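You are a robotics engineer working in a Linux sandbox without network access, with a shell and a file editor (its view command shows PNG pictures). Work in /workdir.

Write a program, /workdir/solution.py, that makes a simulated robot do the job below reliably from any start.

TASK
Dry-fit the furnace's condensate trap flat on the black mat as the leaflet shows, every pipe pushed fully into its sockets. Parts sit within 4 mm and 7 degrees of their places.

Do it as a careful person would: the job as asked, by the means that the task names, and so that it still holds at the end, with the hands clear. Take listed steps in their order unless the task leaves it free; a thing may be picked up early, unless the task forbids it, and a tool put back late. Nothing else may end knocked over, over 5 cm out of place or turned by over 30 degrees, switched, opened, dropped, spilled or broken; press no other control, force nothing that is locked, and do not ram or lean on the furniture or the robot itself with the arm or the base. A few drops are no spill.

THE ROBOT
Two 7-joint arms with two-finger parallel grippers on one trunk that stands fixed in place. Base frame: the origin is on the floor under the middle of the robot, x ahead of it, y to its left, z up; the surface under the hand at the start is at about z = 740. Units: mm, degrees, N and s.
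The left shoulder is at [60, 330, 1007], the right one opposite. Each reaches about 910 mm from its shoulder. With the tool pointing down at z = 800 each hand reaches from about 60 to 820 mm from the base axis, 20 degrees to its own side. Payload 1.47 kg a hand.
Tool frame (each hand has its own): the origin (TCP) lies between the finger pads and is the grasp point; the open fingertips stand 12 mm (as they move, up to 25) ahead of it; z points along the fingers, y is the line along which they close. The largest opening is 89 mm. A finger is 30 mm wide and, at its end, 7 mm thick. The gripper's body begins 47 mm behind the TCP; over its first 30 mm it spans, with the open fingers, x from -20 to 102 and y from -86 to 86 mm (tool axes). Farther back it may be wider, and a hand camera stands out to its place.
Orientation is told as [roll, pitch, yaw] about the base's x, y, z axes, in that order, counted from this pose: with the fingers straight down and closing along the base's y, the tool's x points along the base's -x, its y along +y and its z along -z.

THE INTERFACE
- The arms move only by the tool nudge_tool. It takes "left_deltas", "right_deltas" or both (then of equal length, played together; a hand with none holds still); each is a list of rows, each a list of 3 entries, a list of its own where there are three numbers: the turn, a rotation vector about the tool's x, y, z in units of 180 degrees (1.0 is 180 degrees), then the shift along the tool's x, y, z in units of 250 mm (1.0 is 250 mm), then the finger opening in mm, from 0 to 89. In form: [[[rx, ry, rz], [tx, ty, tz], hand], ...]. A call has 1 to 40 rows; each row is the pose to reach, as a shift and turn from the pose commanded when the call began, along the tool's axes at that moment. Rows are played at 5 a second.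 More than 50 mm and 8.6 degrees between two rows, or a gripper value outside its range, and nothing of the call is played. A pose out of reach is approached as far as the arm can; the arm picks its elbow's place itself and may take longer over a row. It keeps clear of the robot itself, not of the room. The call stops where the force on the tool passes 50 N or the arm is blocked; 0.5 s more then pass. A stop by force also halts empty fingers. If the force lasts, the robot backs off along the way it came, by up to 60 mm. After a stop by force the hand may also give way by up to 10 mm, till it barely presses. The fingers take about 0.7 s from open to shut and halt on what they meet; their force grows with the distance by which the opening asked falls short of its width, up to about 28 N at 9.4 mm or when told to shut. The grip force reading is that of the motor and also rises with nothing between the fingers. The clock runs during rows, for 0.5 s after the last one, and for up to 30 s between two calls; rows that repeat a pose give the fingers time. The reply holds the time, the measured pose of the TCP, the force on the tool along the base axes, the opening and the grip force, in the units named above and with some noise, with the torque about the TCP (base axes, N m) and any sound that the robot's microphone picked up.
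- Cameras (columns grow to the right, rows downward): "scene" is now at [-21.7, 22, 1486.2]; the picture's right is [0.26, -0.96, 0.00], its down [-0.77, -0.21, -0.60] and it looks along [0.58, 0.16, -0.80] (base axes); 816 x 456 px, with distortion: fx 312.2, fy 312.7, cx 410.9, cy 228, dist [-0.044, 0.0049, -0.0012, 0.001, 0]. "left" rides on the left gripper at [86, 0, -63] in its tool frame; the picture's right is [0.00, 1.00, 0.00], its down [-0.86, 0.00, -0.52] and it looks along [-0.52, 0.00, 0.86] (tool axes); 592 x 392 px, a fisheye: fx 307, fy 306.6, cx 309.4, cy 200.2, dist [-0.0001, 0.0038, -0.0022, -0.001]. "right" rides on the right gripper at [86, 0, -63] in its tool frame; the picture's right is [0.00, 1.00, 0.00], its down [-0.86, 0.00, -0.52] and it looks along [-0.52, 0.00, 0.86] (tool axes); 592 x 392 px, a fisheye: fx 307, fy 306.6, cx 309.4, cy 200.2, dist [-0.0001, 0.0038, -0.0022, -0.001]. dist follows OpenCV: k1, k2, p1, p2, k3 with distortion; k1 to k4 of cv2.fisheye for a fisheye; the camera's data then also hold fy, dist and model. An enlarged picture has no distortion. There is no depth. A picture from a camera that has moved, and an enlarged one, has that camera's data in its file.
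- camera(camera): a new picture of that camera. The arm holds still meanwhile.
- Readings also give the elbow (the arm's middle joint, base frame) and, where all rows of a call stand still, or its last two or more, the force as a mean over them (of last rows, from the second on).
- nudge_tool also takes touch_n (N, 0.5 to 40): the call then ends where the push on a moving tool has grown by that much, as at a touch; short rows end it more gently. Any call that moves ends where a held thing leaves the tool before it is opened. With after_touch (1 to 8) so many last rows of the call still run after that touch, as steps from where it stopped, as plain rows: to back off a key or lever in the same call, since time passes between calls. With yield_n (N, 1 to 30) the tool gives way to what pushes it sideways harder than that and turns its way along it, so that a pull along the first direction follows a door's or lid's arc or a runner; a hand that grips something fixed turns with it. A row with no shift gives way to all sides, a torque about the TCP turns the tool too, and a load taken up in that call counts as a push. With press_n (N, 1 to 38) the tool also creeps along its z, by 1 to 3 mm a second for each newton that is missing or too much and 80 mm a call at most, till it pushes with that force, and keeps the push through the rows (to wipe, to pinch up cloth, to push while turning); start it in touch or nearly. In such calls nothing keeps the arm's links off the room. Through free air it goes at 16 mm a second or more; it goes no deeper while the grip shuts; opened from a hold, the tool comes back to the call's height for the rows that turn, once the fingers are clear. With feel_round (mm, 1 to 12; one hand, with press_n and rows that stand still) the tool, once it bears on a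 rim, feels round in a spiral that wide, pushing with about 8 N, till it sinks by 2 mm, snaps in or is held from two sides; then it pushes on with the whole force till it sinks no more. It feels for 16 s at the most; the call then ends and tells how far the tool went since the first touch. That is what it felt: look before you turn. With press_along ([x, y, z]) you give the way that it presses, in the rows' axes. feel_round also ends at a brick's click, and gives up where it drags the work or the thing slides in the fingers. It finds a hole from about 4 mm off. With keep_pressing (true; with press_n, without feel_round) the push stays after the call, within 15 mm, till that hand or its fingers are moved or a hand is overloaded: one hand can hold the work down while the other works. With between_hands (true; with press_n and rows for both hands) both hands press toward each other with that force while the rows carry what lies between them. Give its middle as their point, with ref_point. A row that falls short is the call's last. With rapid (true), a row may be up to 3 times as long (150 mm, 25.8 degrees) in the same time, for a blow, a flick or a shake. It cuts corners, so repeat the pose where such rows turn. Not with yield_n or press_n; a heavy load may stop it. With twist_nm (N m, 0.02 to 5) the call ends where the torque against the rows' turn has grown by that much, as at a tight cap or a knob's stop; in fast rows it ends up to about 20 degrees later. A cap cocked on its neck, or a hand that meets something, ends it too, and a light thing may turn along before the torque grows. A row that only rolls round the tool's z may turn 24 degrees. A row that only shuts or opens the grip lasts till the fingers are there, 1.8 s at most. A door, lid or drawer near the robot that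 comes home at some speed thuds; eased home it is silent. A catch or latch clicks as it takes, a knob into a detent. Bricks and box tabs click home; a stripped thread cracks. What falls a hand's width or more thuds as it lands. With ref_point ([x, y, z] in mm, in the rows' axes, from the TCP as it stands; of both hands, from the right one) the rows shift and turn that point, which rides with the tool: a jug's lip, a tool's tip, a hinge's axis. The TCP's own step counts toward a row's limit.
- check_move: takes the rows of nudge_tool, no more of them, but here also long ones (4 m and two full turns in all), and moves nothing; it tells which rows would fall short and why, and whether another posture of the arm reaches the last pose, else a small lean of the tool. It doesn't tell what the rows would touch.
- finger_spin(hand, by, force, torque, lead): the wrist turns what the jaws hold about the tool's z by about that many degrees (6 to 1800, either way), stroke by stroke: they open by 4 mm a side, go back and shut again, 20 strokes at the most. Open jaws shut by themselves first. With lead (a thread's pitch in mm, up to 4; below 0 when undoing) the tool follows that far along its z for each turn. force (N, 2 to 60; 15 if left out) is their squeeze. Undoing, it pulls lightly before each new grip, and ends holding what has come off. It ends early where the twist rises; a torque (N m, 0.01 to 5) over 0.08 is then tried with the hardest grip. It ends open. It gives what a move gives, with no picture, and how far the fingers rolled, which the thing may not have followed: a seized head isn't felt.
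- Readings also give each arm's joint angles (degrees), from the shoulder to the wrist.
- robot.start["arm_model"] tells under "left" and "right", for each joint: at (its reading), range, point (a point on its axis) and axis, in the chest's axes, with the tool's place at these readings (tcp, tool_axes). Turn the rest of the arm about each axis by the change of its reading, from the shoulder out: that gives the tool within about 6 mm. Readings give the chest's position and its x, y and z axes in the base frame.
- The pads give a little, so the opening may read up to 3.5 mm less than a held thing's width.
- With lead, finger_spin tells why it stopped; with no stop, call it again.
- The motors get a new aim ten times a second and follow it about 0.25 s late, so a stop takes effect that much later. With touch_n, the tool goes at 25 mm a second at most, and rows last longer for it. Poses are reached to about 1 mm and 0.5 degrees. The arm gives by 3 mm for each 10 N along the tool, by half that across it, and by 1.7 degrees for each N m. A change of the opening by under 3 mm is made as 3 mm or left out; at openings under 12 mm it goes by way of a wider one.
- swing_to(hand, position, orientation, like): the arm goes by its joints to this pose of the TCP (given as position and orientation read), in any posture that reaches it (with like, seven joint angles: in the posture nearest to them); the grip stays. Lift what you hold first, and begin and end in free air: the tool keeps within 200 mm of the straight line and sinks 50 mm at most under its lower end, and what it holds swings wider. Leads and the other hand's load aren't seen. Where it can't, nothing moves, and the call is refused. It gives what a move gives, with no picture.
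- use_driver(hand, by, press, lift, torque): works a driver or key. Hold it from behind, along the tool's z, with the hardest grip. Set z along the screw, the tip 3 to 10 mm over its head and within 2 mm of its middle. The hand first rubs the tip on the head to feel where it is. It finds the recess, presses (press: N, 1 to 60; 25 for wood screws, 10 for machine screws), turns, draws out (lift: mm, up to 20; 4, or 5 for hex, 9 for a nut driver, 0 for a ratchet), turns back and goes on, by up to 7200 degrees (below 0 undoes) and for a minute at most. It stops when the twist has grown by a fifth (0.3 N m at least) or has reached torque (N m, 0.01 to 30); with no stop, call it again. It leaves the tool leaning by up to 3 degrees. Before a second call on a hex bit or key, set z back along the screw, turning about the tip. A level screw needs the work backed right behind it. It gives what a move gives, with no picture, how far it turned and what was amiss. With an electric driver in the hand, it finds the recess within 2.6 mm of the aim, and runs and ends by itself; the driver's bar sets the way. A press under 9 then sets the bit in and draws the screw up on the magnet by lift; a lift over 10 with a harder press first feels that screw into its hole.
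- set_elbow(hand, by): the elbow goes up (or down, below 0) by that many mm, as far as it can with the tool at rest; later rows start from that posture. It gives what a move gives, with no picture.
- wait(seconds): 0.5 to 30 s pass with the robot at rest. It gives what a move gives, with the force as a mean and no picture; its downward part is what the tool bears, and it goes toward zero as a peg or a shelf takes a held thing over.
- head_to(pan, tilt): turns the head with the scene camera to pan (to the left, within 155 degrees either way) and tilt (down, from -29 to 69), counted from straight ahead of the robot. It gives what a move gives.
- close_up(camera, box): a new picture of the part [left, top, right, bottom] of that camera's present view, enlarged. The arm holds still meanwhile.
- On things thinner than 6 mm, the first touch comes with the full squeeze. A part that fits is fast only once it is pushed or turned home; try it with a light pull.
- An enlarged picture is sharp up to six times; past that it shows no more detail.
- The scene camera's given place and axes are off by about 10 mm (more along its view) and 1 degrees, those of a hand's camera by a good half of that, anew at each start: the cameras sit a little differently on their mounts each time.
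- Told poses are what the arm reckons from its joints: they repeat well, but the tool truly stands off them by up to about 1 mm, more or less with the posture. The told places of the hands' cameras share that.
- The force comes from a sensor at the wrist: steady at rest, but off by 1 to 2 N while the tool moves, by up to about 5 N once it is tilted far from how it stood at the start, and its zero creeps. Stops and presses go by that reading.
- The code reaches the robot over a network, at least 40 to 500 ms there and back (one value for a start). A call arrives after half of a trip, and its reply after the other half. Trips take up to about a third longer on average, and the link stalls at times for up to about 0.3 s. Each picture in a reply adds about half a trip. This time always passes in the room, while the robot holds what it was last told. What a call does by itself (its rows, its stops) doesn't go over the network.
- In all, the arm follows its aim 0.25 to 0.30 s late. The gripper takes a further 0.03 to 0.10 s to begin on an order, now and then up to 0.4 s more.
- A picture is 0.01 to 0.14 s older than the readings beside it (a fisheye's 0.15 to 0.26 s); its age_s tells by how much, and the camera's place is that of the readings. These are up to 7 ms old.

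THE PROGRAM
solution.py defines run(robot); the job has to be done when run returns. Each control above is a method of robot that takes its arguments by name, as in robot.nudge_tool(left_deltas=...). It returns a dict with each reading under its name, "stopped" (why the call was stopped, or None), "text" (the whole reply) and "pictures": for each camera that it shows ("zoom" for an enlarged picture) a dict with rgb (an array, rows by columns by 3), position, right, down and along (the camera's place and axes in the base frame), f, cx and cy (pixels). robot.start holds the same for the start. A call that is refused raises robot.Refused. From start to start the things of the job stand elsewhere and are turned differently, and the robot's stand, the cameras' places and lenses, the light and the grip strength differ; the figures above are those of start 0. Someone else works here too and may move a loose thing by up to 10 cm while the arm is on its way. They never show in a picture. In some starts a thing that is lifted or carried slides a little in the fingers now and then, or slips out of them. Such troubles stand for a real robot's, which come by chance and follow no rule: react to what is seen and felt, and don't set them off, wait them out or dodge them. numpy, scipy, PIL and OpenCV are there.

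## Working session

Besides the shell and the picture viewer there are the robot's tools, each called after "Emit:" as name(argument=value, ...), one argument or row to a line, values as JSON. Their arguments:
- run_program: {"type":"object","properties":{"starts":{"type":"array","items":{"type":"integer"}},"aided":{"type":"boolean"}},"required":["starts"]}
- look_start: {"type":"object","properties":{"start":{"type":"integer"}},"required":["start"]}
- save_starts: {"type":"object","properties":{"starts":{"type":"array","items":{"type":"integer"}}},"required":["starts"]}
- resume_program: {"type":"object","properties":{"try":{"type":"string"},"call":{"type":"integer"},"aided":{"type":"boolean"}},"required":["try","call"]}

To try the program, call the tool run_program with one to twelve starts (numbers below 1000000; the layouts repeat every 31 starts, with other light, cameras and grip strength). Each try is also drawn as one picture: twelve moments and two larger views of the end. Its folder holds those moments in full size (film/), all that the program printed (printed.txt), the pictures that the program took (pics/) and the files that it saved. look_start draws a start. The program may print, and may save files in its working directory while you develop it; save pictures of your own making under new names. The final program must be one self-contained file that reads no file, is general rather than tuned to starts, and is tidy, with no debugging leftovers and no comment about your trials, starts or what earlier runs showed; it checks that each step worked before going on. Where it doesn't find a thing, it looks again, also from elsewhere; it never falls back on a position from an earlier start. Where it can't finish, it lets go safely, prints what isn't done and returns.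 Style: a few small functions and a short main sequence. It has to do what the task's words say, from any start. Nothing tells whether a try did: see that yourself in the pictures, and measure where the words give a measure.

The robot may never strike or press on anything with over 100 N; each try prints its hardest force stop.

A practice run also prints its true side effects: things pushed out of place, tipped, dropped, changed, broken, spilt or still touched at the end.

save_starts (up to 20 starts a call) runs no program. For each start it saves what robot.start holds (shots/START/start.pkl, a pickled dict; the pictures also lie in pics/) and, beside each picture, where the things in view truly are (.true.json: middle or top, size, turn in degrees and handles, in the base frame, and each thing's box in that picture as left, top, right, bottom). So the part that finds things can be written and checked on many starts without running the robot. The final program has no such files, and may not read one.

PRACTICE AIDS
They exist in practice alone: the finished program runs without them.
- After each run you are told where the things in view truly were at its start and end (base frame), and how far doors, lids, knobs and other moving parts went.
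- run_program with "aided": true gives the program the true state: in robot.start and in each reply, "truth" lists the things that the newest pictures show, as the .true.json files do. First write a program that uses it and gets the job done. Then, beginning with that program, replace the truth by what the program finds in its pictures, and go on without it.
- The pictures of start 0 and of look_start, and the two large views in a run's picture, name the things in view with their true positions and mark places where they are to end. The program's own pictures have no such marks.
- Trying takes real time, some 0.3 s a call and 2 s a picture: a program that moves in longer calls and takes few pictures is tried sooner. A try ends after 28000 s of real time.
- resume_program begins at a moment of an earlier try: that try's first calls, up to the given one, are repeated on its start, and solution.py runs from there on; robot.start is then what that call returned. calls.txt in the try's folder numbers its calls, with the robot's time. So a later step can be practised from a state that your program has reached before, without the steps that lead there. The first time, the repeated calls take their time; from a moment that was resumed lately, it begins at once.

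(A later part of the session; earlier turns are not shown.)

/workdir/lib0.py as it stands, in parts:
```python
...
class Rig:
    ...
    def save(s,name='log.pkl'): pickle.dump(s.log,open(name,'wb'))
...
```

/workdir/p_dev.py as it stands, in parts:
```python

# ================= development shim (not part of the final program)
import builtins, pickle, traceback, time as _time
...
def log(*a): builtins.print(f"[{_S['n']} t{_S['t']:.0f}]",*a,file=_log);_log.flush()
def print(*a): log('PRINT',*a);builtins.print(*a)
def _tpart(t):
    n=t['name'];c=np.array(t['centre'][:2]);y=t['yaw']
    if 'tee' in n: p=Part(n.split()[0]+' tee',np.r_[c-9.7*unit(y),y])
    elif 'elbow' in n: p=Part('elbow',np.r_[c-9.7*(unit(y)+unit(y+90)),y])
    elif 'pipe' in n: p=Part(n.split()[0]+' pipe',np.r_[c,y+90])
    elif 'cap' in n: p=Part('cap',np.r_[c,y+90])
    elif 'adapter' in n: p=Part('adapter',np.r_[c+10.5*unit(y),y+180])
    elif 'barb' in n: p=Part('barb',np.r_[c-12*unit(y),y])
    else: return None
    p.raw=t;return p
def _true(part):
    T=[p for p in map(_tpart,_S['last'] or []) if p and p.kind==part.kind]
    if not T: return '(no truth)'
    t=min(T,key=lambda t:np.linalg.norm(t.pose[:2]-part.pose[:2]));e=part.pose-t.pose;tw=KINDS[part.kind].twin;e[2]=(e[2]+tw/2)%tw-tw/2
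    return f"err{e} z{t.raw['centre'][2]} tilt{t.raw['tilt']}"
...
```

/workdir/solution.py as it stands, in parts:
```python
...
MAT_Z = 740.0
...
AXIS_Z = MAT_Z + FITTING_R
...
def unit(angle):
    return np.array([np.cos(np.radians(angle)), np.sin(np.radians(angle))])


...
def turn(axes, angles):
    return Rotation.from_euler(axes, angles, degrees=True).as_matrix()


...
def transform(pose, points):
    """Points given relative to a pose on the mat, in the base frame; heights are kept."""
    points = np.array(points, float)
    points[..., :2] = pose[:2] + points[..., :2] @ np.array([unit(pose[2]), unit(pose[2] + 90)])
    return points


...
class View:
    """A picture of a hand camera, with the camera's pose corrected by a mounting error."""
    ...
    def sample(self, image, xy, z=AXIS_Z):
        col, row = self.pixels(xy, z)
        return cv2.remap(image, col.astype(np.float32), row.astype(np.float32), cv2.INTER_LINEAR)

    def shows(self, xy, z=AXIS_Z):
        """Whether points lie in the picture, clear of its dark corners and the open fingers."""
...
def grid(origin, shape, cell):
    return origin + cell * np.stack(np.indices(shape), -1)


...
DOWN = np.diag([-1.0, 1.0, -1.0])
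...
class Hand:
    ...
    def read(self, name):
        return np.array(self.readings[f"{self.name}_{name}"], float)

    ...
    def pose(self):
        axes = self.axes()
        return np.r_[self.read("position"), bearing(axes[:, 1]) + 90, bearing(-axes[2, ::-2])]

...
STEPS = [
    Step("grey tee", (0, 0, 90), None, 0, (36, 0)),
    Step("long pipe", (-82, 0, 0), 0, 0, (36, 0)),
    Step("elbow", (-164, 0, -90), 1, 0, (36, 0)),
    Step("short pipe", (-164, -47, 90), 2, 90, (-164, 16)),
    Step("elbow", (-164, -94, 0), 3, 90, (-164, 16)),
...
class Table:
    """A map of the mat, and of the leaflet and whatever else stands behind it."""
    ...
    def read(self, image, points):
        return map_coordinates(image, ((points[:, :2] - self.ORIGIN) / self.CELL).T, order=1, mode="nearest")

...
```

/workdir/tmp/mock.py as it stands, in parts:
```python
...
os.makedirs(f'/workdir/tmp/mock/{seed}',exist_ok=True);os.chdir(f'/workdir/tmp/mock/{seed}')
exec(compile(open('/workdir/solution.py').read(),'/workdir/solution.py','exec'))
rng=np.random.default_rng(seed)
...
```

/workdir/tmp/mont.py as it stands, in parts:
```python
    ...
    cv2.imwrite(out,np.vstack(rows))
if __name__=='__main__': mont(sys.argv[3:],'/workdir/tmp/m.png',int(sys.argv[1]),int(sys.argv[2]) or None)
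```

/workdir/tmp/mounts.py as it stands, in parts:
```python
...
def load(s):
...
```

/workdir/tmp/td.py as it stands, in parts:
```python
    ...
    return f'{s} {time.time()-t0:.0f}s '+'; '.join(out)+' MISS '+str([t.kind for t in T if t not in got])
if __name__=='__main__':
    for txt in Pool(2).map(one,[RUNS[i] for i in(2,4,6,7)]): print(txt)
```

```bash
cd /workdir && awk '$1>=119 && $1<=130 || $1>=253 && $1<=277' runs/020_start2/trace.txt | sed 's/ q .*//' | tr -d ',' | cut -c1-200
```

```text
119 310.5 l 5 [388.7 46.2 815.8] [-0.1 -16.1 -0.9] F [0.5 0.3 -0.3] M [-0.03 0.04 -0.03] o 44.8 0.1 | [380.7 -419.9 999.2] [0.0 0.2 -179.7] [0.3 0.2 -0.2]
120 313.2 l 2 [389.2 47.0 769.3] [-0.1 -16.0 -0.9] F [0.2 0.3 -0.1] M [-0.03 0.0 -0.03] o 44.8 0.0 | [380.7 -419.9 999.2] [0.0 0.2 -179.7] [0.2 0.2 -0.2]
121 314.6 l 3 [389.1 47.3 770.3] [-0.1 -15.9 -0.9] F [0.2 0.3 -0.1] M [-0.04 0.0 -0.02] o 44.8 0.0 | [380.7 -419.9 999.2] [0.0 0.2 -179.7] [0.2 0.1 0.0]
122 316.1 l 2 [389.1 48.2 770.3] [-0.1 -15.9 -1.4] F [0.0 0.0 0.0] M [0.01 0.01 -0.01] o 33.2 27.8 | [380.7 -419.9 999.2] [0.0 0.2 -179.7] [0.1 0.1 0.0]
123 319.5 r 9 [503.4 -75.3 847.2] [0.0 -18.2 179.4] F [-0.3 0.4 0.0] M [-0.06 -0.03 0.03] o 38.4 0.0 | [389.0 47.7 770.4] [-0.1 -16.0 -1.4] [0.2 0.3 -0.3]
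124 322.3 r 5 [501.5 47.9 814.8] [0.0 -17.9 179.5] F [-0.7 0.1 0.0] M [-0.02 -0.09 0.02] o 38.4 0.0 | [388.9 47.6 770.3] [-0.1 -16.0 -1.4] [0.1 0.4 -0.1]
125 324.9 r 1 [501.3 46.2 771.5] [0.0 -17.9 180.0] F [-0.5 0.0 -0.1] M [0.0 -0.05 0.01] o 38.4 0.1 | [388.9 47.7 770.3] [-0.1 -16.0 -1.4] [0.1 0.3 -0.2]
126 326.4 r 3 [501.8 46.6 770.7] [0.0 -17.9 179.5] F [-0.2 0.1 0.0] M [-0.02 0.0 0.02] o 38.4 0.0 | [388.9 47.7 770.3] [-0.1 -16.0 -1.4] [0.1 0.3 -0.1]
127 327.8 r 2 [501.8 46.6 770.8] [0.0 -17.9 179.5] F [-0.4 -0.1 0.1] M [0.01 -0.02 0.01] o 32.5 27.5 | [388.9 47.7 770.3] [-0.1 -16.0 -1.4] [0.1 0.3 -0.1]
128 329.3 l 2 [388.9 47.6 770.3] [-0.1 -16.0 -1.4] F [0.0 0.4 -0.2] M [-0.04 -0.02 -0.03] o 46.0 0.1 | [501.8 46.6 770.8] [0.0 -17.9 179.5] [-0.4 -0.1 0.2]
129 330.8 r 2 [501.8 46.6 770.8] [0.0 -17.9 179.5] F [-0.2 0.1 0.2] M [-0.02 -0.02 0.02] o 45.6 0.0 | [388.9 47.6 770.3] [-0.1 -16.0 -1.4] [0.0 0.3 -0.3]
130 332.1 l 2 [388.3 48.1 812.6] [-0.1 -15.9 -1.4] F [-0.1 0.1 -0.2] M [0.0 -0.02 -0.02] o 46.0 0.1 | [501.7 46.6 770.8] [0.0 -17.9 179.5] [-0.4 0.0 0.2]
253 624.4 r 5 [389.5 -40.4 815.6] [0.1 -15.9 87.5] F [0.7 1.1 -0.1] M [-0.17 0.12 0.06] o 44.8 0.0 | [380.8 419.6 1001.4] [-0.2 -0.1 180.0] [0.0 0.3 -0.5]
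254 627.0 r 2 [389.4 -40.7 770.1] [0.1 -16.4 86.9] F [0.9 1.0 -0.2] M [-0.15 0.13 0.07] o 44.8 0.0 | [380.8 419.6 1001.4] [-0.2 -0.1 180.0] [-0.1 0.1 -0.6]
255 628.7 r 2 [389.4 -41.0 770.1] [0.1 -16.4 86.9] F [1.0 1.0 0.1] M [-0.18 0.15 0.08] o 32.8 27.8 | [380.8 419.6 1001.4] [-0.2 -0.1 180.0] [0.1 0.3 -0.5]
256 632.3 l 12 [388.6 210.6 845.1] [-0.1 -8.8 -90.6] F [0.2 0.3 -0.2] M [-0.04 0.01 -0.01] o 0.0 22.6 | [389.4 -41.0 770.1] [0.1 -16.4 86.9] [1.0 1.0 0.4]
257 634.2 l 5 [388.1 90.8 814.6] [0.1 -9.3 -91.2] F [0.1 0.4 -0.4] M [-0.07 0.0 -0.01] o 0.0 22.8 | [389.5 -41.1 770.1] [0.1 -16.4 86.9] [0.9 0.7 0.0]
258 636.9 l 2 [388.7 91.7 769.3] [-0.1 -9.1 -90.8] F [0.0 0.4 -0.2] M [-0.07 -0.02 -0.01] o 0.0 22.1 | [389.4 -41.0 770.1] [0.1 -16.4 86.9] [1.1 1.1 -0.2]
259 638.3 l 3 [388.4 90.7 770.2] [0.0 -8.6 -90.8] F [0.0 0.3 -0.5] M [-0.05 -0.02 -0.01] o 0.0 22.5 | [389.4 -41.0 770.1] [0.1 -16.4 86.9] [0.9 1.0 0.0]
260 639.8 l 3 [389.4 90.7 769.4] [-0.1 -9.1 -90.8] F [0.0 0.3 -0.3] M [-0.05 -0.02 -0.01] o 0.0 22.2 | [389.4 -41.0 770.1] [0.1 -16.4 86.9] [0.7 1.1 0.0]
261 641.2 l 3 [388.3 91.0 769.4] [-0.1 -9.1 -90.8] F [-0.2 0.3 -0.2] M [-0.04 -0.05 -0.01] o 0.0 22.7 | [389.4 -41.0 770.1] [0.1 -16.4 86.9] [0.6 1.1 0.2]
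262 643.3 l 6 [388.7 82.4 769.6] [-0.1 -9.1 -90.8] F [0.0 0.2 -0.2] M [-0.03 -0.02 -0.01] o 0.0 22.7 | [389.4 -41.0 770.1] [0.1 -16.4 86.9] [0.7 1.2 -0.2]
263 644.8 r 3 [388.5 -39.9 769.7] [0.2 -15.7 89.3] F [0.6 1.0 -0.1] M [-0.15 0.11 0.06] o 32.8 27.7 | [388.7 82.4 769.7] [-0.1 -9.1 -90.8] [-0.2 0.1 -0.1]
264 646.2 r 3 [387.7 -40.5 770.0] [-0.4 -16.1 89.9] F [0.8 0.8 -0.2] M [-0.13 0.12 0.06] o 32.8 28.0 | [388.7 82.4 769.7] [-0.1 -9.1 -90.8] [-0.1 0.2 -0.2]
265 647.7 r 3 [387.7 -39.6 769.8] [0.1 -16.2 89.3] F [0.8 0.8 -0.1] M [-0.12 0.12 0.06] o 32.8 27.7 | [388.7 82.4 769.7] [-0.1 -9.1 -90.8] [0.0 0.1 -0.3]
266 649.1 r 3 [388.9 -39.6 771.0] [0.2 -15.7 89.3] F [0.9 0.9 -0.1] M [-0.13 0.12 0.06] o 32.8 27.5 | [388.8 82.4 769.7] [-0.1 -9.1 -90.8] [-0.1 0.1 -0.1]
267 652.5 r 14 [387.2 -25.4 770.1] [-0.1 -15.9 89.4] F [0.7 -0.1 0.0] M [-0.12 0.14 0.08] o 32.8 27.3 | [389.0 83.9 769.5] [-0.1 -9.1 -90.8] [0.0 1.5 -0.4]
268 654.6 r 6 [387.2 -40.6 770.1] [-0.2 -15.9 89.4] F [1.0 1.0 0.0] M [-0.14 0.14 0.05] o 32.8 27.7 | [389.0 83.7 769.5] [-0.1 -9.1 -90.8] [-0.1 0.5 -0.3]
269 656.1 r 3 [386.7 -39.7 770.0] [0.3 -16.5 89.3] F [0.8 0.9 0.0] M [-0.18 0.1 0.05] o 32.8 27.5 | [389.1 83.7 769.5] [-0.1 -9.1 -90.8] [-0.2 0.4 -0.2]
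270 659.9 r 14 [386.5 -23.6 770.0] [0.0 -15.7 89.4] F [1.0 0.4 -0.5] M [-0.17 0.13 0.07] o 32.8 28.2 | [389.1 85.4 769.1] [-0.1 -9.1 -90.8] [-0.2 1.3 -0.4]
271 661.3 r 12 [386.6 -22.9 769.8] [0.0 -15.5 89.4] F [1.0 1.1 -0.1] M [-0.13 0.16 0.08] o 32.8 27.9 | [389.1 85.7 769.1] [-0.1 -9.1 -90.9] [-0.3 0.4 -0.5]
272 662.8 r 2 [386.6 -22.9 769.8] [0.0 -15.5 89.4] F [1.0 0.8 -0.2] M [-0.13 0.15 0.07] o 46.0 0.0 | [389.3 85.9 769.0] [-0.1 -9.1 -90.8] [-0.1 0.4 -0.6]
273 664.0 l 2 [388.5 91.5 769.0] [-0.1 -9.1 -90.8] F [0.0 0.1 -0.3] M [-0.02 -0.01 -0.01] o 0.0 22.7 | [386.6 -22.9 769.8] [0.0 -15.5 89.4] [1.0 1.0 -0.3]
274 665.3 l 2 [388.8 90.9 812.6] [0.0 -9.1 -90.8] F [-0.2 0.3 -0.4] M [-0.05 -0.05 0.0] o 0.0 22.9 | [386.6 -22.9 769.8] [0.1 -15.5 89.4] [1.0 1.0 -0.2]
275 666.8 l 3 [388.8 211.4 843.3] [0.1 -9.1 -90.9] F [-0.1 0.4 -0.5] M [-0.06 -0.04 -0.01] o 0.0 23.2 | [386.5 -22.6 769.8] [0.1 -15.5 89.4] [0.8 1.1 0.0]
276 670.3 l 12 [378.9 419.3 999.9] [-0.3 0.1 -179.9] F [0.1 0.3 -0.4] M [-0.05 0.0 -0.01] o 0.0 22.4 | [386.6 -22.9 769.8] [0.0 -15.5 89.4] [0.7 0.9 0.0]
277 671.5 r 2 [386.6 -23.1 811.7] [0.0 -15.5 89.4] F [0.8 0.9 -0.5] M [-0.12 0.1 0.05] o 46.0 0.0 | [379.1 419.4 999.9] [-0.2 0.1 -179.9] [0.1 0.2 -0.3]
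```

```bash
cd /workdir && python3 - <<'EOF'
import pickle
for run in ('020_start2','020_start4','020_start1'):
    V=pickle.load(open(f'runs/{run}/views.pkl','rb'))
    seen=set()
    for v in V:
        for t in v['truth'] or []:
            if t['centre'][2] not in (753,757) or t['foot_top_z'][0]!=740:
                k=(t['name'],t['centre'][2],t['tilt'],tuple(t['foot_top_z']))
                if k not in seen: seen.add(k);print(run,v['n'],t['name'],t['centre'],t['yaw'],t['tilt'],t['foot_top_z'],t['size'])
EOF
```

```text
020_start2 26 leaflet [839.0, -67.0, 873.0] -107.0 0 [740.0, 1005.0] [420.0, 193.0, 265.0]
020_start2 103 long drain pipe [467.0, 46.0, 755.0] -90.0 88 [740.0, 770.0] [26.0, 26.0, 130.0]
020_start2 193 long drain pipe [470.0, 47.0, 756.0] -90.0 90 [742.0, 770.0] [26.0, 26.0, 130.0]
020_start2 233 long drain pipe [471.0, 48.0, 756.0] -91.0 90 [743.0, 770.0] [26.0, 26.0, 130.0]
020_start2 233 short drain pipe [388.0, 0.0, 756.0] 179.0 93 [741.0, 771.0] [26.0, 26.0, 60.0]
020_start2 279 long drain pipe [473.0, 51.0, 756.0] -93.0 90 [743.0, 769.0] [26.0, 26.0, 130.0]
020_start2 279 short drain pipe [388.0, 9.0, 756.0] 176.0 91 [741.0, 770.0] [26.0, 26.0, 60.0]
020_start2 315 short drain pipe [389.0, 16.0, 756.0] 174.0 92 [740.0, 771.0] [26.0, 26.0, 60.0]
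020_start2 366 short drain pipe [391.0, 24.0, 756.0] 172.0 92 [741.0, 771.0] [26.0, 26.0, 60.0]
020_start2 440 short drain pipe [391.0, 28.0, 756.0] 171.0 90 [743.0, 770.0] [26.0, 26.0, 60.0]
020_start2 477 medium drain pipe [445.0, -29.0, 755.0] -100.0 92 [740.0, 771.0] [26.0, 26.0, 90.0]
020_start2 526 medium drain pipe [441.0, -27.0, 756.0] -101.0 90 [743.0, 770.0] [26.0, 26.0, 90.0]
020_start2 568 short drain pipe [494.0, -85.0, 756.0] 169.0 92 [741.0, 770.0] [26.0, 26.0, 60.0]
020_start2 656 medium drain pipe [563.0, -50.0, 755.0] -100.0 92 [739.0, 771.0] [26.0, 26.0, 90.0]
020_start2 700 short drain pipe [569.0, 96.0, 756.0] -52.0 87 [740.0, 771.0] [26.0, 26.0, 60.0]
020_start2 744 medium drain pipe [440.0, -27.0, 756.0] -101.0 90 [742.0, 770.0] [26.0, 26.0, 90.0]
020_start2 744 short drain pipe [565.0, 98.0, 755.0] -48.0 87 [740.0, 771.0] [26.0, 26.0, 60.0]
020_start2 789 short drain pipe [607.0, 39.0, 755.0] -100.0 93 [740.0, 771.0] [26.0, 26.0, 60.0]
020_start2 789 short drain pipe [565.0, 94.0, 756.0] -10.0 90 [742.0, 771.0] [26.0, 26.0, 60.0]
020_start2 844 short drain pipe [561.0, 96.0, 757.0] -7.0 91 [741.0, 772.0] [26.0, 26.0, 60.0]
020_start2 844 threaded adapter [567.0, 129.0, 757.0] -12.0 90 [738.0, 777.0] [33.0, 33.0, 45.0]
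020_start4 26 leaflet [885.0, 118.0, 873.0] -78.0 0 [740.0, 1005.0] [420.0, 193.0, 265.0]
020_start4 59 bushing box [1061.0, -400.0, 785.0] -85.0 0 [740.0, 830.0] [140.0, 80.0, 90.0]
020_start4 94 long drain pipe [434.0, 40.0, 753.0] -90.0 90 [738.0, 768.0] [26.0, 26.0, 130.0]
020_start4 124 long drain pipe [465.0, 44.0, 755.0] -90.0 88 [739.0, 771.0] [26.0, 26.0, 130.0]
020_start4 279 long drain pipe [465.0, 43.0, 756.0] -90.0 90 [743.0, 770.0] [26.0, 26.0, 130.0]
020_start4 292 short drain pipe [383.0, -35.0, 753.0] -180.0 90 [739.0, 768.0] [26.0, 26.0, 60.0]
020_start4 317 long drain pipe [466.0, 44.0, 756.0] -90.0 90 [743.0, 769.0] [26.0, 26.0, 130.0]
020_start4 317 short drain pipe [383.0, -4.0, 756.0] -180.0 92 [741.0, 771.0] [26.0, 26.0, 60.0]
020_start4 377 short drain pipe [383.0, 3.0, 756.0] 178.0 93 [740.0, 771.0] [26.0, 26.0, 60.0]
020_start4 409 short drain pipe [383.0, 6.0, 756.0] 178.0 90 [743.0, 769.0] [26.0, 26.0, 60.0]
020_start4 454 medium drain pipe [442.0, -44.0, 755.0] -93.0 92 [740.0, 770.0] [26.0, 26.0, 90.0]
020_start4 512 short drain pipe [381.0, 7.0, 756.0] 174.0 90 [743.0, 770.0] [26.0, 26.0, 60.0]
020_start4 512 medium drain pipe [439.0, -44.0, 756.0] -93.0 90 [742.0, 770.0] [26.0, 26.0, 90.0]
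020_start4 576 medium drain pipe [439.0, -45.0, 756.0] -94.0 90 [743.0, 770.0] [26.0, 26.0, 90.0]
020_start4 576 short drain pipe [499.0, -98.0, 756.0] 99.0 92 [741.0, 770.0] [26.0, 26.0, 60.0]
020_start4 617 short drain pipe [495.0, -99.0, 755.0] 139.0 93 [740.0, 771.0] [26.0, 26.0, 60.0]
020_start4 690 short drain pipe [552.0, 93.0, 756.0] 176.0 87 [740.0, 771.0] [26.0, 26.0, 60.0]
020_start4 721 short drain pipe [553.0, 91.0, 756.0] 177.0 87 [741.0, 771.0] [26.0, 26.0, 60.0]
020_start1 26 leaflet [773.0, -31.0, 873.0] -89.0 0 [740.0, 1005.0] [420.0, 193.0, 265.0]
020_start1 102 long drain pipe [429.0, 100.0, 753.0] -88.0 90 [739.0, 767.0] [26.0, 26.0, 130.0]
020_start1 132 long drain pipe [371.0, 17.0, 753.0] 169.0 90 [739.0, 768.0] [26.0, 26.0, 130.0]
020_start1 173 long drain pipe [455.0, 46.0, 755.0] -179.0 88 [740.0, 770.0] [26.0, 26.0, 130.0]
020_start1 241 long drain pipe [457.0, 45.0, 756.0] 86.0 90 [743.0, 769.0] [26.0, 26.0, 130.0]
020_start1 278 long drain pipe [457.0, 45.0, 756.0] 89.0 90 [743.0, 770.0] [26.0, 26.0, 130.0]
020_start1 278 short drain pipe [373.0, 0.0, 756.0] 178.0 92 [741.0, 770.0] [26.0, 26.0, 60.0]
020_start1 317 short drain pipe [373.0, 4.0, 756.0] 177.0 90 [742.0, 770.0] [26.0, 26.0, 60.0]
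020_start1 361 short drain pipe [370.0, 5.0, 756.0] 175.0 90 [743.0, 770.0] [26.0, 26.0, 60.0]
020_start1 361 medium drain pipe [429.0, -46.0, 755.0] -93.0 92 [740.0, 770.0] [26.0, 26.0, 90.0]
020_start1 407 medium drain pipe [426.0, -47.0, 756.0] -93.0 90 [743.0, 770.0] [26.0, 26.0, 90.0]
020_start1 491 short drain pipe [484.0, -100.0, 755.0] 135.0 93 [740.0, 771.0] [26.0, 26.0, 60.0]
020_start1 565 short drain pipe [538.0, 91.0, 756.0] 178.0 87 [741.0, 771.0] [26.0, 26.0, 60.0]
020_start1 612 short drain pipe [535.0, 91.0, 755.0] 177.0 87 [740.0, 771.0] [26.0, 26.0, 60.0]
```

```bash
cd /workdir && cat > tmp/brief.sh <<'EOF'
#!/bin/sh
# brief log of a run: only the measurement after each slide
grep -v "examine\|carry\|stage ok\|back_up ok\|lift_pipe ok" $1/log.txt | sed 's/: the force on the tool changed.*//; s/reply: stopped in //' | awk '/TRUE/{ if (prev ~ /slide_in|INSP/) print substr($0,1,'${2:-70}'); prev=""; next } /measure/{ if (prev ~ /slide_in/) print; next } /slide_in/{prev=$0; next} /row [0-9]+ \((left|right) hand\)$/{printf "%s ", $4; next} /STEP/{printf "%s", $0; next} {print; prev=$0}' | cut -c1-250
EOF
chmod +x tmp/brief.sh; tmp/brief.sh runs/020_start4; tmp/brief.sh runs/020_start1
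```

```text
[37 t117] survey edge 327.5 14 parts [array([-5.5, -7.3, -3.1, -0.3, -0.1, -0.2]), array([-2.3,  4. ,  8.4, -0.4, -0.3, -0.4])]
[37 t117] STEP 0[76 t192] STEP 1 long pipe[76 t192]  joint r (180, 8, 0, 0, 0)
[115 t263]   enter ok
[124 t278]   measure r trap [545.9  43.4  -0.3] | 0:0.3,0.0,-0.3 1:-1.5,-0.1,-0.1
[124 t278]      TRUE worst 0.1 G-frame 0.7 frame err [-1.1  0.1  0.2] 
[124 t278] STEP 2 elbow[124 t278]  joint l (180, 16, 0, 0, 18)
[151 t339] TROUBLE in lift_pipe the right hand did not get a grip
[158 t353] SEARCH ()
[180 t397]  found 11 loose 3 laid
[180 t397] STEP 2 elbow[180 t397]  joint l (180, 16, 0, 0, 18)
[193 t442] TROUBLE in lift_pipe the right hand did not get a grip
[200 t457] SEARCH ()
[222 t502]  found 11 loose 3 laid
[222 t502] STEP 2 elbow[222 t502]  joint l (180, 16, 0, 0, 18)
3 3 3 [260 t579]   enter ok
[267 t589]   reply: right hand out of reach, approached as far as the arm can: row 1 (row 1: joint 1 at its end (1 is at the shoulder); short by 4.0 mm and 1.0 degrees)
[269 t592]   reply: right hand out of reach, approached as far as the arm can: row 1 (row 1: joint 1 at its end (1 is at the shoulder); short by 4.0 mm and 1.0 degrees)
7 [274 t598]   reply: right hand out of reach, approached as far as the arm can: row 2 (row 2: joint 1 at its end (1 is at the shoulder); short by 11.0 mm and 0.0 degrees)
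[279 t608]   measure l trap [547.5  42.9   0.4] | 1:0.2,-0.1,-0.1 2:0.0,0.1,-0.1
[279 t608]      TRUE worst 0.3 G-frame 1.6 frame err [ 0.4 -1.1 -0.1] 
[279 t608] STEP 3 short pipe[279 t608]  joint r (180, 16, 0, 9, 0)
[308 t671]   enter ok
[317 t685]   measure r trap [546.8  45.2   0.3] | 1:0.2,-0.2,-0.1 2:-0.1,0.3,-0.2 3:0.0,-0.0,0.3
[317 t685]      TRUE worst 0.9 G-frame 1.6 frame err [-0.7  1.1  0. ] 
[317 t685] STEP 4 elbow[317 t685]  joint r (180, 16, 0, 9, 0)
8 11 13 14 [368 t777]   enter ok
4 [377 t790]   measure r trap [548.8  45.2  -1.9] | 2:-0.2,0.4,-0.3 3:-0.4,-0.2,0.0(s0.00) 4:18.2,-2.9,1.6
[377 t790]      TRUE worst 0.7 G-frame 1.5 frame err [-0.2  1.1  0.3] 
12 [400 t838]   enter ok
[409 t852]   measure r trap [549.7  45.3  -2.8] | 2:0.3,-0.1,0.6 3:0.1,0.3,0.0(s0.00) 4:-0.2,-0.2,0.1
[409 t852]      TRUE worst 0.5 G-frame 4.1 frame err [0.1 0.9 0.3] | 0
[409 t852] STEP 5 medium pipe[409 t852]  joint l (180, 16, 0, 9, 0)
[445 t928]   enter ok
[454 t945]   measure l trap [548.8  42.6  -3.3] | 1:0.2,0.1,0.1 4:0.2,0.5,-0.6 5:-0.1,0.2,0.2
[454 t945]      TRUE worst 1.2 G-frame 4.8 frame err [ 0.  -1.4 -0. ] 
[454 t945] STEP 6 white tee[454 t945]  joint r (180, 16, 0, 0, 9)
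[490 t1014]   enter ok
[512 t1050]   measure r trap [546.8  44.9  -3.1] | 4:0.1,0.0,-0.0 5:-0.0,-0.2,0.4 6:-0.5,-0.3,0.5
[512 t1050]      TRUE worst 2.1 G-frame 6.5 frame err [-1.1  1.8  0.8]
[512 t1050] STEP 7 short pipe[512 t1050]  joint r (180, 16, 0, 9, 0)
[567 t1147]   enter ok
[576 t1161]   measure r trap [546.6  43.4  -3.3] | 5:-0.2,0.5,-1.2 6:-0.3,1.2,0.4 7:1.4,-0.1,0.2
[576 t1161]      TRUE worst 3.2 G-frame 6.5 frame err [-2.1  2.1  1.2]
[576 t1161] STEP 8 medium pipe[576 t1161]  joint l (180, 0, 0, 0, 0)
[608 t1236]   enter ok
[612 t1242]   reply: right hand out of reach, approached as far as the arm can: row 2 (row 2: the arm would meet the other arm; short by 4.0 mm and 0.0 degrees)
[617 t1252]   measure l trap [545.5  41.4  -3.6] | 0:-4.1,2.2,1.3 6:-0.2,0.2,-0.1 8:-0.1,-0.0,0.3
[617 t1252]      TRUE worst 4.0 G-frame 10.5 frame err [-2.1  0.5  1.2
[617 t1252] STEP 9 short pipe[617 t1252]  joint l (180, 16, 0, 9, 0)
[625 t1270] SEARCH ()
[647 t1314]  found 5 loose 9 laid
[647 t1314] STEP 9 short pipe[647 t1314]  joint l (180, 16, 0, 9, 0)
[681 t1392]   enter ok
10 [690 t1406]   measure l trap [549.5  42.8  -3.5] | 0:-0.3,0.1,0.5 1:-0.3,-0.1,-0.1 9:2.1,0.1,0.1
[690 t1406]      TRUE worst 4.7 G-frame 8.0 frame err [2.  1.2 1.2] | 
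6 [721 t1463]   measure l trap [550.2  41.8  -3.7] | 0:-0.6,0.1,1.1 1:-0.6,-0.1,-0.2 9:1.1,0.1,0.5
[721 t1463]      TRUE worst 3.5 G-frame 8.6 frame err [2.4 0.9 1.2] | 
[721 t1463] STEP 10 short pipe[721 t1463]  joint l (180, 0, 0, 0, 0)
[745 t1516]   find_trap ok
[745 t1516] PRINT Not done: the trap was not where it had been. Parts that are not fitted: 14.
[746 t1520] END
[37 t118] survey edge 317.5 14 parts [array([-3.4,  2.9,  5.6, -0.5,  0.1, -0. ]), array([-0.8,  5.4,  4.8,  0.2, -0. ,  0.1])]
[37 t118] STEP 0[69 t188] STEP 1 long pipe[69 t188]  joint r (180, 16, 0, -9, 0)
[78 t208] SEARCH ()
[100 t255]  found 13 loose 1 laid
[100 t255] STEP 1 long pipe[100 t255]  joint r (180, 16, 0, -9, 0)
[108 t283] SEARCH ()
[130 t331]  found 13 loose 1 laid
[130 t331] STEP 1 long pipe[130 t331]  joint r (180, 16, 0, -9, 0)
[164 t409]   enter ok
8 [173 t424]   measure r trap [537.8  43.9  -0.7] | 0:0.3,0.0,-0.6 1:-0.3,-0.0,-0.0
[173 t424]      TRUE worst 4.7 G-frame 0.9 frame err [0.8 4.2 7. ] | 0
[173 t424] STEP 2 elbow[173 t424]  joint l (180, 16, 180, 0, 18)
10 [219 t519]   enter ok
11 [241 t561]   measure l trap [539.4  43.6  -1.1] | 1:0.0,-0.0,0.0 2:0.2,-0.1,0.5
[241 t561]      TRUE worst 0.5 G-frame 0.7 frame err [ 0.7  0.2 -0.2] 
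[241 t561] STEP 3 short pipe[241 t561]  joint r (180, 16, 0, 9, 0)
[269 t625]   enter ok
[278 t640]   measure r trap [537.8  43.   -1.7] | 1:0.0,-0.2,-0.2 2:-0.1,0.4,-0.2 3:0.6,0.0,-0.4
[278 t640]      TRUE worst 0.7 G-frame 1.9 frame err [-0.8 -0.1 -0.1] 
[278 t640] STEP 4 elbow[278 t640]  joint r (180, 16, 0, 9, 0)
[308 t703]   enter ok
[317 t718]   measure r trap [537.8  43.5  -2.3] | 2:-0.3,0.3,-0.2 3:-0.3,-0.3,0.0(s0.00) 4:-0.1,0.3,-0.3
[317 t718]      TRUE worst 0.7 G-frame 5.8 frame err [-0.9  0.6  0.4] 
[317 t718] STEP 5 medium pipe[317 t718]  joint l (180, 16, 0, 9, 0)
[352 t795]   enter ok
[361 t813]   measure l trap [537.   42.4  -3.4] | 3:-0.0,0.2,0.0(s0.00) 4:0.0,0.3,0.4 5:-0.7,-0.3,0.4
[361 t813]      TRUE worst 1.9 G-frame 8.5 frame err [-0.5  0.5  0.1] 
[361 t813] STEP 6 white tee[361 t813]  joint l (180, 8, 0, 0, 18)
[391 t880]   enter ok
[407 t908]   measure l trap [534.9  43.   -3. ] | 0:-3.8,0.7,1.2 4:-0.6,1.1,-1.7 5:-1.1,0.1,0.0 6:-1.1,-0.3,0.6
[407 t908]      TRUE worst 3.5 G-frame 10.1 frame err [-1.6  2.2  1.1]
[407 t908] STEP 7 short pipe[407 t908]  joint r (180, 16, 0, 9, 0)
[439 t972]   enter ok
11 [448 t987]   measure r trap [532.4  43.3  -2.3] | 5:-0.4,0.0,0.1 6:0.0,-0.2,-0.0 7:1.0,-0.1,-0.4
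[448 t987]      TRUE worst 3.3 G-frame 10.4 frame err [-4.7  2.8  2.1]
[448 t987] STEP 8 medium pipe[448 t987]  joint l (0, 0, 0, 0, 0)
[482 t1066]   enter ok
[491 t1083]   measure l trap [531.6  44.   -2.7] | 1:-3.8,-0.2,-0.6 6:-0.1,0.1,0.2 8:-1.2,-0.0,0.1
[491 t1083]      TRUE worst 4.7 G-frame 13.2 frame err [-3.2  3.2  1.7
[491 t1083] STEP 9 short pipe[491 t1083]  joint l (180, 16, 0, 9, 0)
[501 t1104] SEARCH ()
[523 t1151]  found 5 loose 9 laid
[523 t1151] STEP 9 short pipe[523 t1151]  joint l (180, 16, 0, 9, 0)
[556 t1232]   enter ok
[565 t1246]   measure l trap [535.9  43.6  -3.1] | 0:-0.4,-0.1,0.3 1:-0.5,-0.2,-0.2 9:0.4,0.1,1.1
[565 t1246]      TRUE worst 3.8 G-frame 6.9 frame err [1.7 2.  1. ] | 
[565 t1246] STEP 10 short pipe[565 t1246]  joint r (0, 0, 0, 0, 0)
[603 t1326]   enter ok
[612 t1343]   measure r trap [532.6  41.9  -3.4] | 0:0.1,-0.3,-0.2 6:-0.6,-0.6,0.9 9:0.8,-0.0,0.0 10:-0.2,0.7,-0.6
[612 t1343]      TRUE worst 4.2 G-frame 4.7 frame err [ 0.2 -0.4  0.3]
[612 t1343] STEP 11 adapter[612 t1343]  joint l (180, 16, 0, 9, 0)
11 11 13 13 [659 t1440]   enter ok
[668 t1455]   measure l trap [532.3  38.   -5.3] | 0:-0.9,-0.3,0.3 9:-0.3,0.9,0.0(s0.00) 11:0.7,-0.7,1.9
[668 t1455]      TRUE worst 5.5 G-frame 7.5 frame err [-1.5 -1.1 -0.5]
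[668 t1455] STEP 12 cap[668 t1455]  joint r (0, 0, 0, 0, 0)
[695 t1519]   find_trap ok
[695 t1519] PRINT Not done: the trap was not where it had been. Parts that are not fitted: 14.
[696 t1525] END
```

```bash
cd /workdir && cat > tmp/bs.py <<'EOF'
import sys,re,pickle,numpy as np,os
src=open('/workdir/solution.py').read()
exec(src[:src.index('# ================= development')])
d=open('/workdir/p_dev.py').read();exec(d[d.index('def _tpart'):d.index('def _true')])
np.set_printoptions(precision=1,suppress=True,linewidth=200)
for run in sys.argv[1:]:
    V=pickle.load(open(f'/workdir/runs/{run}/views.pkl','rb'))
    T={}
    for l in open(f'/workdir/runs/{run}/trace.txt'):
        w=l.split()
        if len(w)>4:
            a=[np.array(eval(x)) for x in re.findall(r'\[[^\]]*\]',l)];T[int(w[0])]=dict(h=w[2],p=a[0],o=a[1],F=a[2],op=float(l.split(' o ')[1].split()[0]),p2=a[4],o2=a[5],F2=a[6])
    step=None
    for l in open(f'/workdir/runs/{run}/log.txt'):
        n=int(re.match(r'\[(\d+)',l).group(1)) if l[0]=='[' else 0
        if 'STEP' in l: step=STEPS[int(l.split('STEP')[1].split()[0])]
        if ' joint ' in l: ph=l.split('joint')[1].split()[0];j=l.split('joint')[1].strip()
        if 'slide_in ok' in l:
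            k=max(m for m in T if m<n and T[m]['h']==ph and T[m]['p'][2]<780);r=T[k];b=T[k-1]
            v=[v for v in V if v['n']>n][0];trap=v['trap'];way=unit(trap[2]+step.push)
            ax=turn('xyz',r['o2'])@DOWN;spot=r['p2']+ax[:,2]*(AXIS_Z-r['p2'][2])/ax[2,2]
            bs=transform(trap,step.backstop)
            later=[p for u in V if u['n']>n for p in map(_tpart,u['truth'] or []) if p and ('tee' in p.kind or p.kind=='elbow') and np.linalg.norm(p.pose[:2]-bs)<45][:1]
            own=[s for s in STEPS if 'tee' in s.kind or s.kind=='elbow'];own=min(own,key=lambda s:np.linalg.norm(np.subtract(s.place[:2],step.backstop)))
            if later:
                back=later[0].pose[:2]@way+np.subtract(step.backstop,own.place[:2])@unit(step.push)
                print(run,STEPS.index(step),j,own.kind,'finger centre - backstop %.1f'%(spot[:2]@way-back),'holder moved on release %.1f'%((r['p2']-b['p2'])[:2]@way),'F pusher %.1f holder %.1f'%((b['F']-r['F'])[:2]@way,(b['F2']-r['F2'])[:2]@way))
EOF
python3 tmp/bs.py 020_start2 020_start4 020_start1
```

```text
020_start2 1 r (180, 8, 0, 0, 0) grey tee finger centre - backstop 15.4 holder moved on release -0.2 F pusher -0.9 holder 0.9
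020_start2 2 l (180, 16, 0, 0, 18) grey tee finger centre - backstop 14.8 holder moved on release -0.1 F pusher -0.6 holder 0.5
020_start2 3 r (180, 16, 0, 9, 0) elbow finger centre - backstop 13.3 holder moved on release -0.6 F pusher -2.3 holder 2.4
020_start2 4 r (180, 16, 0, 9, 0) elbow finger centre - backstop 11.5 holder moved on release 0.2 F pusher 0.3 holder -0.0
020_start2 4 r (180, 16, 0, 9, 0) elbow finger centre - backstop 11.6 holder moved on release 0.0 F pusher -0.7 holder 0.8
020_start2 4 r (180, 16, 0, 9, 0) elbow finger centre - backstop 12.2 holder moved on release 0.0 F pusher -0.5 holder 0.5
020_start2 4 r (180, 16, 0, 9, 0) elbow finger centre - backstop 12.6 holder moved on release 0.0 F pusher 0.0 holder -0.0
020_start2 5 l (180, 16, 0, 9, 0) elbow finger centre - backstop 13.3 holder moved on release -1.3 F pusher -3.1 holder 3.0
020_start2 6 l (180, 8, 0, 0, 18) elbow finger centre - backstop 12.3 holder moved on release -0.9 F pusher -2.8 holder 2.5
020_start2 7 r (180, 16, 0, 9, 0) white tee finger centre - backstop 15.7 holder moved on release -0.1 F pusher -0.7 holder 0.6
020_start2 8 l (180, 0, 0, 0, 0) elbow finger centre - backstop 13.0 holder moved on release -0.7 F pusher -2.5 holder 2.0
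020_start2 9 l (180, 16, 0, 9, 0) grey tee finger centre - backstop 15.6 holder moved on release -2.2 F pusher -3.5 holder 3.4
020_start2 10 l (180, 0, 0, 0, 0) elbow finger centre - backstop 12.6 holder moved on release -0.3 F pusher -1.5 holder 0.4
020_start2 11 l (180, 16, 0, 9, 0) grey tee finger centre - backstop 16.1 holder moved on release -0.3 F pusher -0.6 holder 1.0
020_start2 12 l (180, 0, 0, 0, 0) elbow finger centre - backstop 12.0 holder moved on release 0.0 F pusher -0.1 holder -0.2
020_start4 1 r (180, 8, 0, 0, 0) grey tee finger centre - backstop 15.0 holder moved on release -1.7 F pusher -3.0 holder 2.7Traceback (most recent call last):
  File "/workdir/tmp/bs.py", line 19, in <module>
    k=max(m for m in T if m<n and T[m]['h']==ph and T[m]['p'][2]<780);r=T[k];b=T[k-1]
ValueError: max() iterable argument is empty
```

```bash
cd /workdir && grep -n "TROUBLE\|reply" runs/020_start1/log.txt runs/020_start4/log.txt | grep -v "force on the tool" | cut -c1-230; sed -n '/^\[69 /,/^\[142/p' runs/020_start1/log.txt | cut -c1-200 | head -30
```

```text
runs/020_start1/log.txt:13:[77 t205]   reply: stopped in row 13 (left hand): the held thing left the tool; the commanded pose is now the measured one
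runs/020_start1/log.txt:14:[77 t205] TROUBLE in carry the left hand was stopped: stopped in row 13 (left hand): the held thing left the tool; the commanded pose is now the measured one
runs/020_start1/log.txt:21:[106 t279] TROUBLE in carry the left hand did not get a grip
runs/020_start1/log.txt:146:[499 t1100]   reply: stopped in row 1 (left hand): the held thing left the tool; the commanded pose is now the measured one
runs/020_start1/log.txt:147:[499 t1100] TROUBLE in carry the left hand met something on its way down
runs/020_start1/log.txt:204:[695 t1519] TROUBLE in measure the trap was not where it had been
runs/020_start4/log.txt:32:[151 t339] TROUBLE in lift_pipe the right hand did not get a grip
runs/020_start4/log.txt:41:[193 t442] TROUBLE in lift_pipe the right hand did not get a grip
runs/020_start4/log.txt:55:[267 t589]   reply: right hand out of reach, approached as far as the arm can: row 1 (row 1: joint 1 at its end (1 is at the shoulder); short by 4.0 mm and 1.0 degrees)
runs/020_start4/log.txt:56:[269 t592]   reply: right hand out of reach, approached as far as the arm can: row 1 (row 1: joint 1 at its end (1 is at the shoulder); short by 4.0 mm and 1.0 degrees)
runs/020_start4/log.txt:59:[274 t598]   reply: right hand out of reach, approached as far as the arm can: row 2 (row 2: joint 1 at its end (1 is at the shoulder); short by 11.0 mm and 0.0 degrees)
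runs/020_start4/log.txt:162:[612 t1242]   reply: right hand out of reach, approached as far as the arm can: row 2 (row 2: the arm would meet the other arm; short by 4.0 mm and 0.0 degrees)
runs/020_start4/log.txt:170:[624 t1266]   reply: stopped in row 11 (left hand): the held thing left the tool; the commanded pose is now the measured one
runs/020_start4/log.txt:171:[624 t1266] TROUBLE in carry the left hand was stopped: stopped in row 11 (left hand): the held thing left the tool; the commanded pose is now the measured one
runs/020_start4/log.txt:206:[745 t1516] TROUBLE in measure the trap was not where it had been
[69 t188]  examine l grey tee [538.5  45.3  90. ] s0.94 err[ 0.5  1.  -0. ] z757.0 tilt0
[69 t188] STEP 1 long pipe
[69 t188]  joint r (180, 16, 0, -9, 0)
[71 t193]  examine l long pipe [451.7 471.8  17.4] s1.00 err[-0.3 -0.2  0.4] z753.0 tilt90
[71 t193]  carry l long pipe w 26 [451.7 471.8 767.5  17.4   0. ] -> [426.5  45.4 767.5  -0.    0. ]
[77 t205]   reply: stopped in row 13 (left hand): the held thing left the tool; the commanded pose is now the measured one
[77 t205] TROUBLE in carry the left hand was stopped: stopped in row 13 (left hand): the held thing left the tool; the commanded pose is now the measured one
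[78 t208] SEARCH ()
[100 t255]  found 13 loose 1 laid
[100 t255] STEP 1 long pipe
[100 t255]  joint r (180, 16, 0, -9, 0)
[102 t272]  examine l long pipe [429.4 100.4   1.5] s1.00 err[ 0.4  0.4 -0.5] z753.0 tilt90
[102 t272]  carry l long pipe w 26 [429.4 100.4 767.5   1.5   0. ] -> [426.5  45.4 767.5  -0.    0. ]
[106 t279] TROUBLE in carry the left hand did not get a grip
[108 t283] SEARCH ()
[130 t331]  found 13 loose 1 laid
[130 t331] STEP 1 long pipe
[130 t331]  joint r (180, 16, 0, -9, 0)
[132 t348]  examine l long pipe [370.7  18.5  78.8] s1.00 err[-0.3  1.5 -0.2] z753.0 tilt90
[132 t348]  carry l long pipe w 26 [370.7  18.5 767.5  78.8   0. ] -> [426.5  45.4 767.5  -0.    0. ]
[143 t367]   stage ok
[145 t369]   measure l trap [538.   46.   -0.5] | 0:-0.0,-0.0,-0.0
[145 t369]      TRUE worst 0.0 G-frame 0.0 frame err [-0.   1.7 -0.5] | 0:-0.0,0.0,0 1:30.0,0.7,0z753
[148 t380]   measure r trap [538.2  44.3  -0.8] | 0:0.0,-0.0,-0.0
[148 t380]      TRUE worst 0.0 G-frame 0.0 frame err [ 0.2  0.  -0.8] | 0:-0.0,0.0,0 1:30.0,0.7,-0z753
[161 t403]   back_up ok
[164 t409]   enter ok
[165 t412]   reply: stopped in row 8 (right hand): the force on the tool changed by as much as was asked; the commanded pose now lies on the row's line, as far along as the tool got
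[170 t420]   slide_in ok
[173 t424]   measure r trap [537.8  43.9  -0.7] | 0:0.3,0.0,-0.6 1:-0.3,-0.0,-0.0
```

```bash
cd /workdir && python3 - <<'EOF'
import re,pickle,glob
for run in ('020_start4','020_start2'):
    print(run)
    for l in open(f'runs/{run}/trace.txt'):
        w=l.split()
        if len(w)>4:
            a=[eval(x) for x in re.findall(r'\[[^\]]*\]',l)]
            if abs(a[0][2]-1000)<3 and abs(a[0][0]-380)<3 and w[2]=='r' and int(w[0])%3==0 or run=='020_start4' and int(w[0]) in (246,249,264,266,267,269,274,600,604,612) or run=='020_start2' and int(w[0]) in(590,592,594,640,643,646): print(w[0],w[2],a[0],a[1],a[-1])
s=pickle.load(open(glob.glob('shots/*/start.pkl')[0],'rb'))
for h in('left','right'):
    m=s['arm_model'][h]
    print(h,m if not isinstance(m,dict) else {k:(v if k!='joints' else [(j['range']) for j in v]) for k,v in m.items()})
EOF
```

```text
020_start4
24 r [379.9, -421.1, 1001.2] [-0.3, -0.3, -179.9] [-9, -28, -6, 138, -3, 71, -14]
180 r [380.1, -420.6, 999.5] [-0.2, 0.1, -179.9] [69, -69, -54, 133, -50, 99, 32]
183 r [379.5, -419.9, 999.8] [-0.3, 0.3, -180.0] [68, -68, -53, 133, -49, 98, 32]
222 r [380.7, -419.6, 999.5] [0.0, -0.2, -180.0] [70, -69, -54, 133, -50, 100, 33]
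225 r [380.7, -420.4, 999.1] [-0.6, 0.2, -179.8] [69, -69, -54, 133, -49, 98, 32]
246 l [391.6, 42.5, 770.7] [0.2, -16.0, 0.3] [36, 12, 4, 142, -42, 17, -100]
249 l [391.2, 43.5, 771.0] [-0.2, -15.9, 0.3] [36, 12, 4, 143, -42, 17, -100]
264 r [607.2, -74.6, 842.3] [0.3, -0.3, -180.0] [158, -59, -110, 88, -57, 75, 56]
266 r [607.5, 43.0, 767.6] [-0.1, 0.1, 179.4] [175, -91, -87, 69, -92, 92, 65]
267 r [607.4, 43.1, 767.8] [-0.1, 0.1, 179.4] [175, -91, -87, 69, -92, 92, 65]
269 r [607.4, 43.0, 767.7] [-0.1, 0.1, 179.4] [175, -91, -87, 69, -92, 92, 65]
274 r [607.4, 41.5, 800.9] [0.0, 0.1, 179.4] [175, -83, -93, 69, -83, 90, 65]
276 r [380.0, -420.3, 999.2] [-0.1, 0.1, 179.9] [84, -86, -50, 131, -59, 116, 43]
378 r [380.0, -420.1, 998.9] [-0.1, 0.4, -179.9] [-11, -28, -4, 138, -2, 70, -14]
600 l [605.0, -53.7, 766.1] [0.1, 0.0, 176.8] [53, 56, -28, 71, 28, 59, 18]
604 r [337.8, -37.0, 813.2] [0.1, -0.1, -4.1] [142, -33, -96, 139, -46, 48, -96]
612 r [337.9, -37.1, 808.4] [0.2, 0.0, -4.1] [144, -32, -98, 139, -46, 46, -96]
687 r [379.2, -419.6, 999.5] [0.1, 0.2, 179.9] [34, -39, -40, 137, -24, 76, 8]
741 r [380.6, -420.3, 1000.2] [-0.2, 0.2, 179.7] [32, -38, -38, 137, -23, 75, 6]
020_start2
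24 r [379.8, -420.8, 998.7] [-0.3, 0.1, -179.9] [-11, -28, -4, 138, -2, 70, -14]
54 r [382.9, -418.9, 1000.9] [0.0, -0.1, 180.0] [-28, -28, 11, 137, 5, 70, -20]
156 r [381.1, -420.8, 999.5] [-0.2, -0.1, -179.8] [-2, -28, -11, 138, -6, 70, -11]
159 r [381.7, -419.2, 1000.5] [0.1, 0.2, -179.8] [-4, -28, -10, 138, -5, 70, -11]
441 r [380.3, -421.1, 998.9] [-0.2, -0.4, -179.9] [-7, -28, -7, 138, -4, 70, -13]
456 r [380.6, -420.7, 1000.7] [-0.1, 0.0, -179.9] [-6, -28, -8, 138, -4, 70, -12]
474 r [381.1, -419.9, 1001.3] [0.1, 0.1, -180.0] [-8, -28, -6, 138, -3, 70, -13]
590 l [604.9, -55.6, 766.7] [-0.3, 0.0, 170.1] [52, 56, -26, 70, 25, 59, 13]
592 l [604.4, -56.5, 767.9] [0.2, 0.0, 169.6] [52, 56, -26, 71, 25, 59, 13]
594 r [341.9, -39.3, 819.8] [0.0, -0.3, -10.6] [42, 2, 4, 142, -1, 36, -123]
621 r [380.5, -420.9, 1001.0] [-0.1, -0.3, 179.9] [-11, -28, -4, 137, -2, 71, -14]
624 r [380.1, -420.1, 1000.3] [-0.3, 0.1, 179.9] [-10, -28, -5, 138, -2, 70, -14]
640 r [351.1, -9.9, 766.9] [0.1, 0.0, -10.6] [46, 15, 1, 137, -1, 28, -121]
643 l [603.0, -57.6, 771.3] [0.2, -0.2, 169.6] [44, 53, -13, 71, 13, 57, 18]
646 l [602.1, -58.5, 771.3] [0.2, 0.3, 169.6] [44, 53, -13, 72, 13, 56, 19]
717 r [381.4, -420.0, 1000.1] [-0.3, 0.3, -179.7] [-13, -28, -2, 138, -1, 70, -15]
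741 r [381.9, -419.9, 999.4] [0.1, -0.1, -179.9] [-12, -28, -3, 138, -2, 70, -14]
786 r [379.4, -419.4, 1000.5] [0.2, 0.4, 179.9] [57, -56, -51, 135, -41, 88, 24]
left {'at': [-54.25, -15.46, 7.79, 117.7, 2.07, 77.56, 132.82], 'range': [[-175.0, 175.0], [-116.0, 118.0], [-175.0, 175.0], [-3.0, 181.0], [-175.0, 175.0], [-95.0, 178.0], [-175.0, 175.0]], 'point': [[60.0, 330.0, 0.0], [60.0, 330.0, 0.0], [14.4, 266.6, 282.4], [49.4, 303.2, 296.3], [290.2, 558.8, 298.6], [290.2, 558.8, 298.6], [341.9, 614.7, 201.7]], 'axis': [[0.0, 0.0, -1.0], [-0.8115, 0.5843, 0.0], [0.1557, 0.2163, -0.9638], [-0.7277, 0.685, 0.0361], [-0.6638, -0.7165, 0.2142], [-0.7334, 0.6798, 0.0009], [-0.0002, -0.0015, 1.0]], 'slides': [False, False, False, False, False, False, False], 'tcp': [341.9, 614.9, 51.9], 'tool_axes': [[-1.0, 0.0001, -0.0002], [0.0001, 1.0, 0.0015], [0.0002, 0.0015, -1.0]]}
right {'at': [-71.04, 30.31, 100.91, 113.54, -30.88, 75.07, -139.69], 'range': [[-175.0, 175.0], [-116.0, 118.0], [-175.0, 175.0], [-3.0, 181.0], [-175.0, 175.0], [-95.0, 178.0], [-175.0, 175.0]], 'point': [[60.0, -330.0, 0.0], [60.0, -330.0, 0.0], [108.0, -469.8, 253.0], [154.0, -445.0, 258.0], [445.3, -250.2, 234.2], [445.3, -250.2, 234.2], [503.3, -201.1, 137.2]], 'axis': [[0.0, 0.0, 1.0], [0.9458, 0.3249, 0.0], [0.164, -0.4773, 0.8633], [-0.4545, 0.7402, 0.4955], [0.7372, 0.6248, -0.2571], [-0.6466, 0.7628, -0.0006], [0.0008, -0.0001, -1.0]], 'slides': [False, False, False, False, False, False, False], 'tcp': [503.4, -201.1, -12.6], 'tool_axes': [[-1.0, 0.0004, -0.0008], [0.0004, 1.0, -0.0001], [0.0008, -0.0001, -1.0]]}
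```

```bash
cd /workdir && cat > tmp/tab.py <<'EOF'
import sys,json,glob,pickle,numpy as np,re
src=open('/workdir/solution.py').read()
exec(src[:src.index('# ================= development')] if '# ================= development' in src else src)
from PIL import Image
def survey_views(run):
    fs=sorted(f for f in glob.glob(f'/workdir/runs/{run}/pics/*.json') if '000_' not in f and 'true' not in f)[:10]
    V=[]
    for f in fs:
        p=json.load(open(f));p={k:np.array(v) if isinstance(v,list) else v for k,v in p.items()};p['rgb']=np.array(Image.open(f[:-5]+'.png').convert('RGB'));V.append(View(p))
    return V
if __name__=='__main__':
    V=survey_views(sys.argv[1]);xy=grid(Table.ORIGIN,Table.SHAPE,Table.CELL);ims=[]
    for v in V:
        im=v.sample(v.rgb,xy,MAT_Z)*v.shows(xy,MAT_Z)[...,None];ims.append(cv2.resize(np.uint8(np.clip(im*1.6,0,255))[::-1,::-1],(320,170),interpolation=cv2.INTER_AREA))
    t=Table(V);print(t.near_edge)
    ims.append(cv2.resize(np.repeat(np.uint8(t.from_edge>0)[::-1,::-1,None]*255,3,2),(320,170)));ims.append(ims[0]*0)
    Image.fromarray(np.vstack([np.hstack(ims[i:i+3]) for i in range(0,12,3)])).save('/workdir/tmp/m.png')
EOF
cat runs/020_start7/pics/005_left.json | head -c 600; python3 tmp/tab.py 020_start7
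```

```text
{"position": [581.0, 431.0, 1120.5], "right": [1.0, -0.0018, -0.0022], "down": [-0.0013, -0.9811, 0.1933], "along": [-0.0025, -0.1933, -0.9811], "f": 307.0, "cx": 309.4, "cy": 200.2, "fy": 306.6, "dist": [-0.0001, 0.0038, -0.0022, -0.001], "model": "fisheye", "age_s": 0.179}357.5
```

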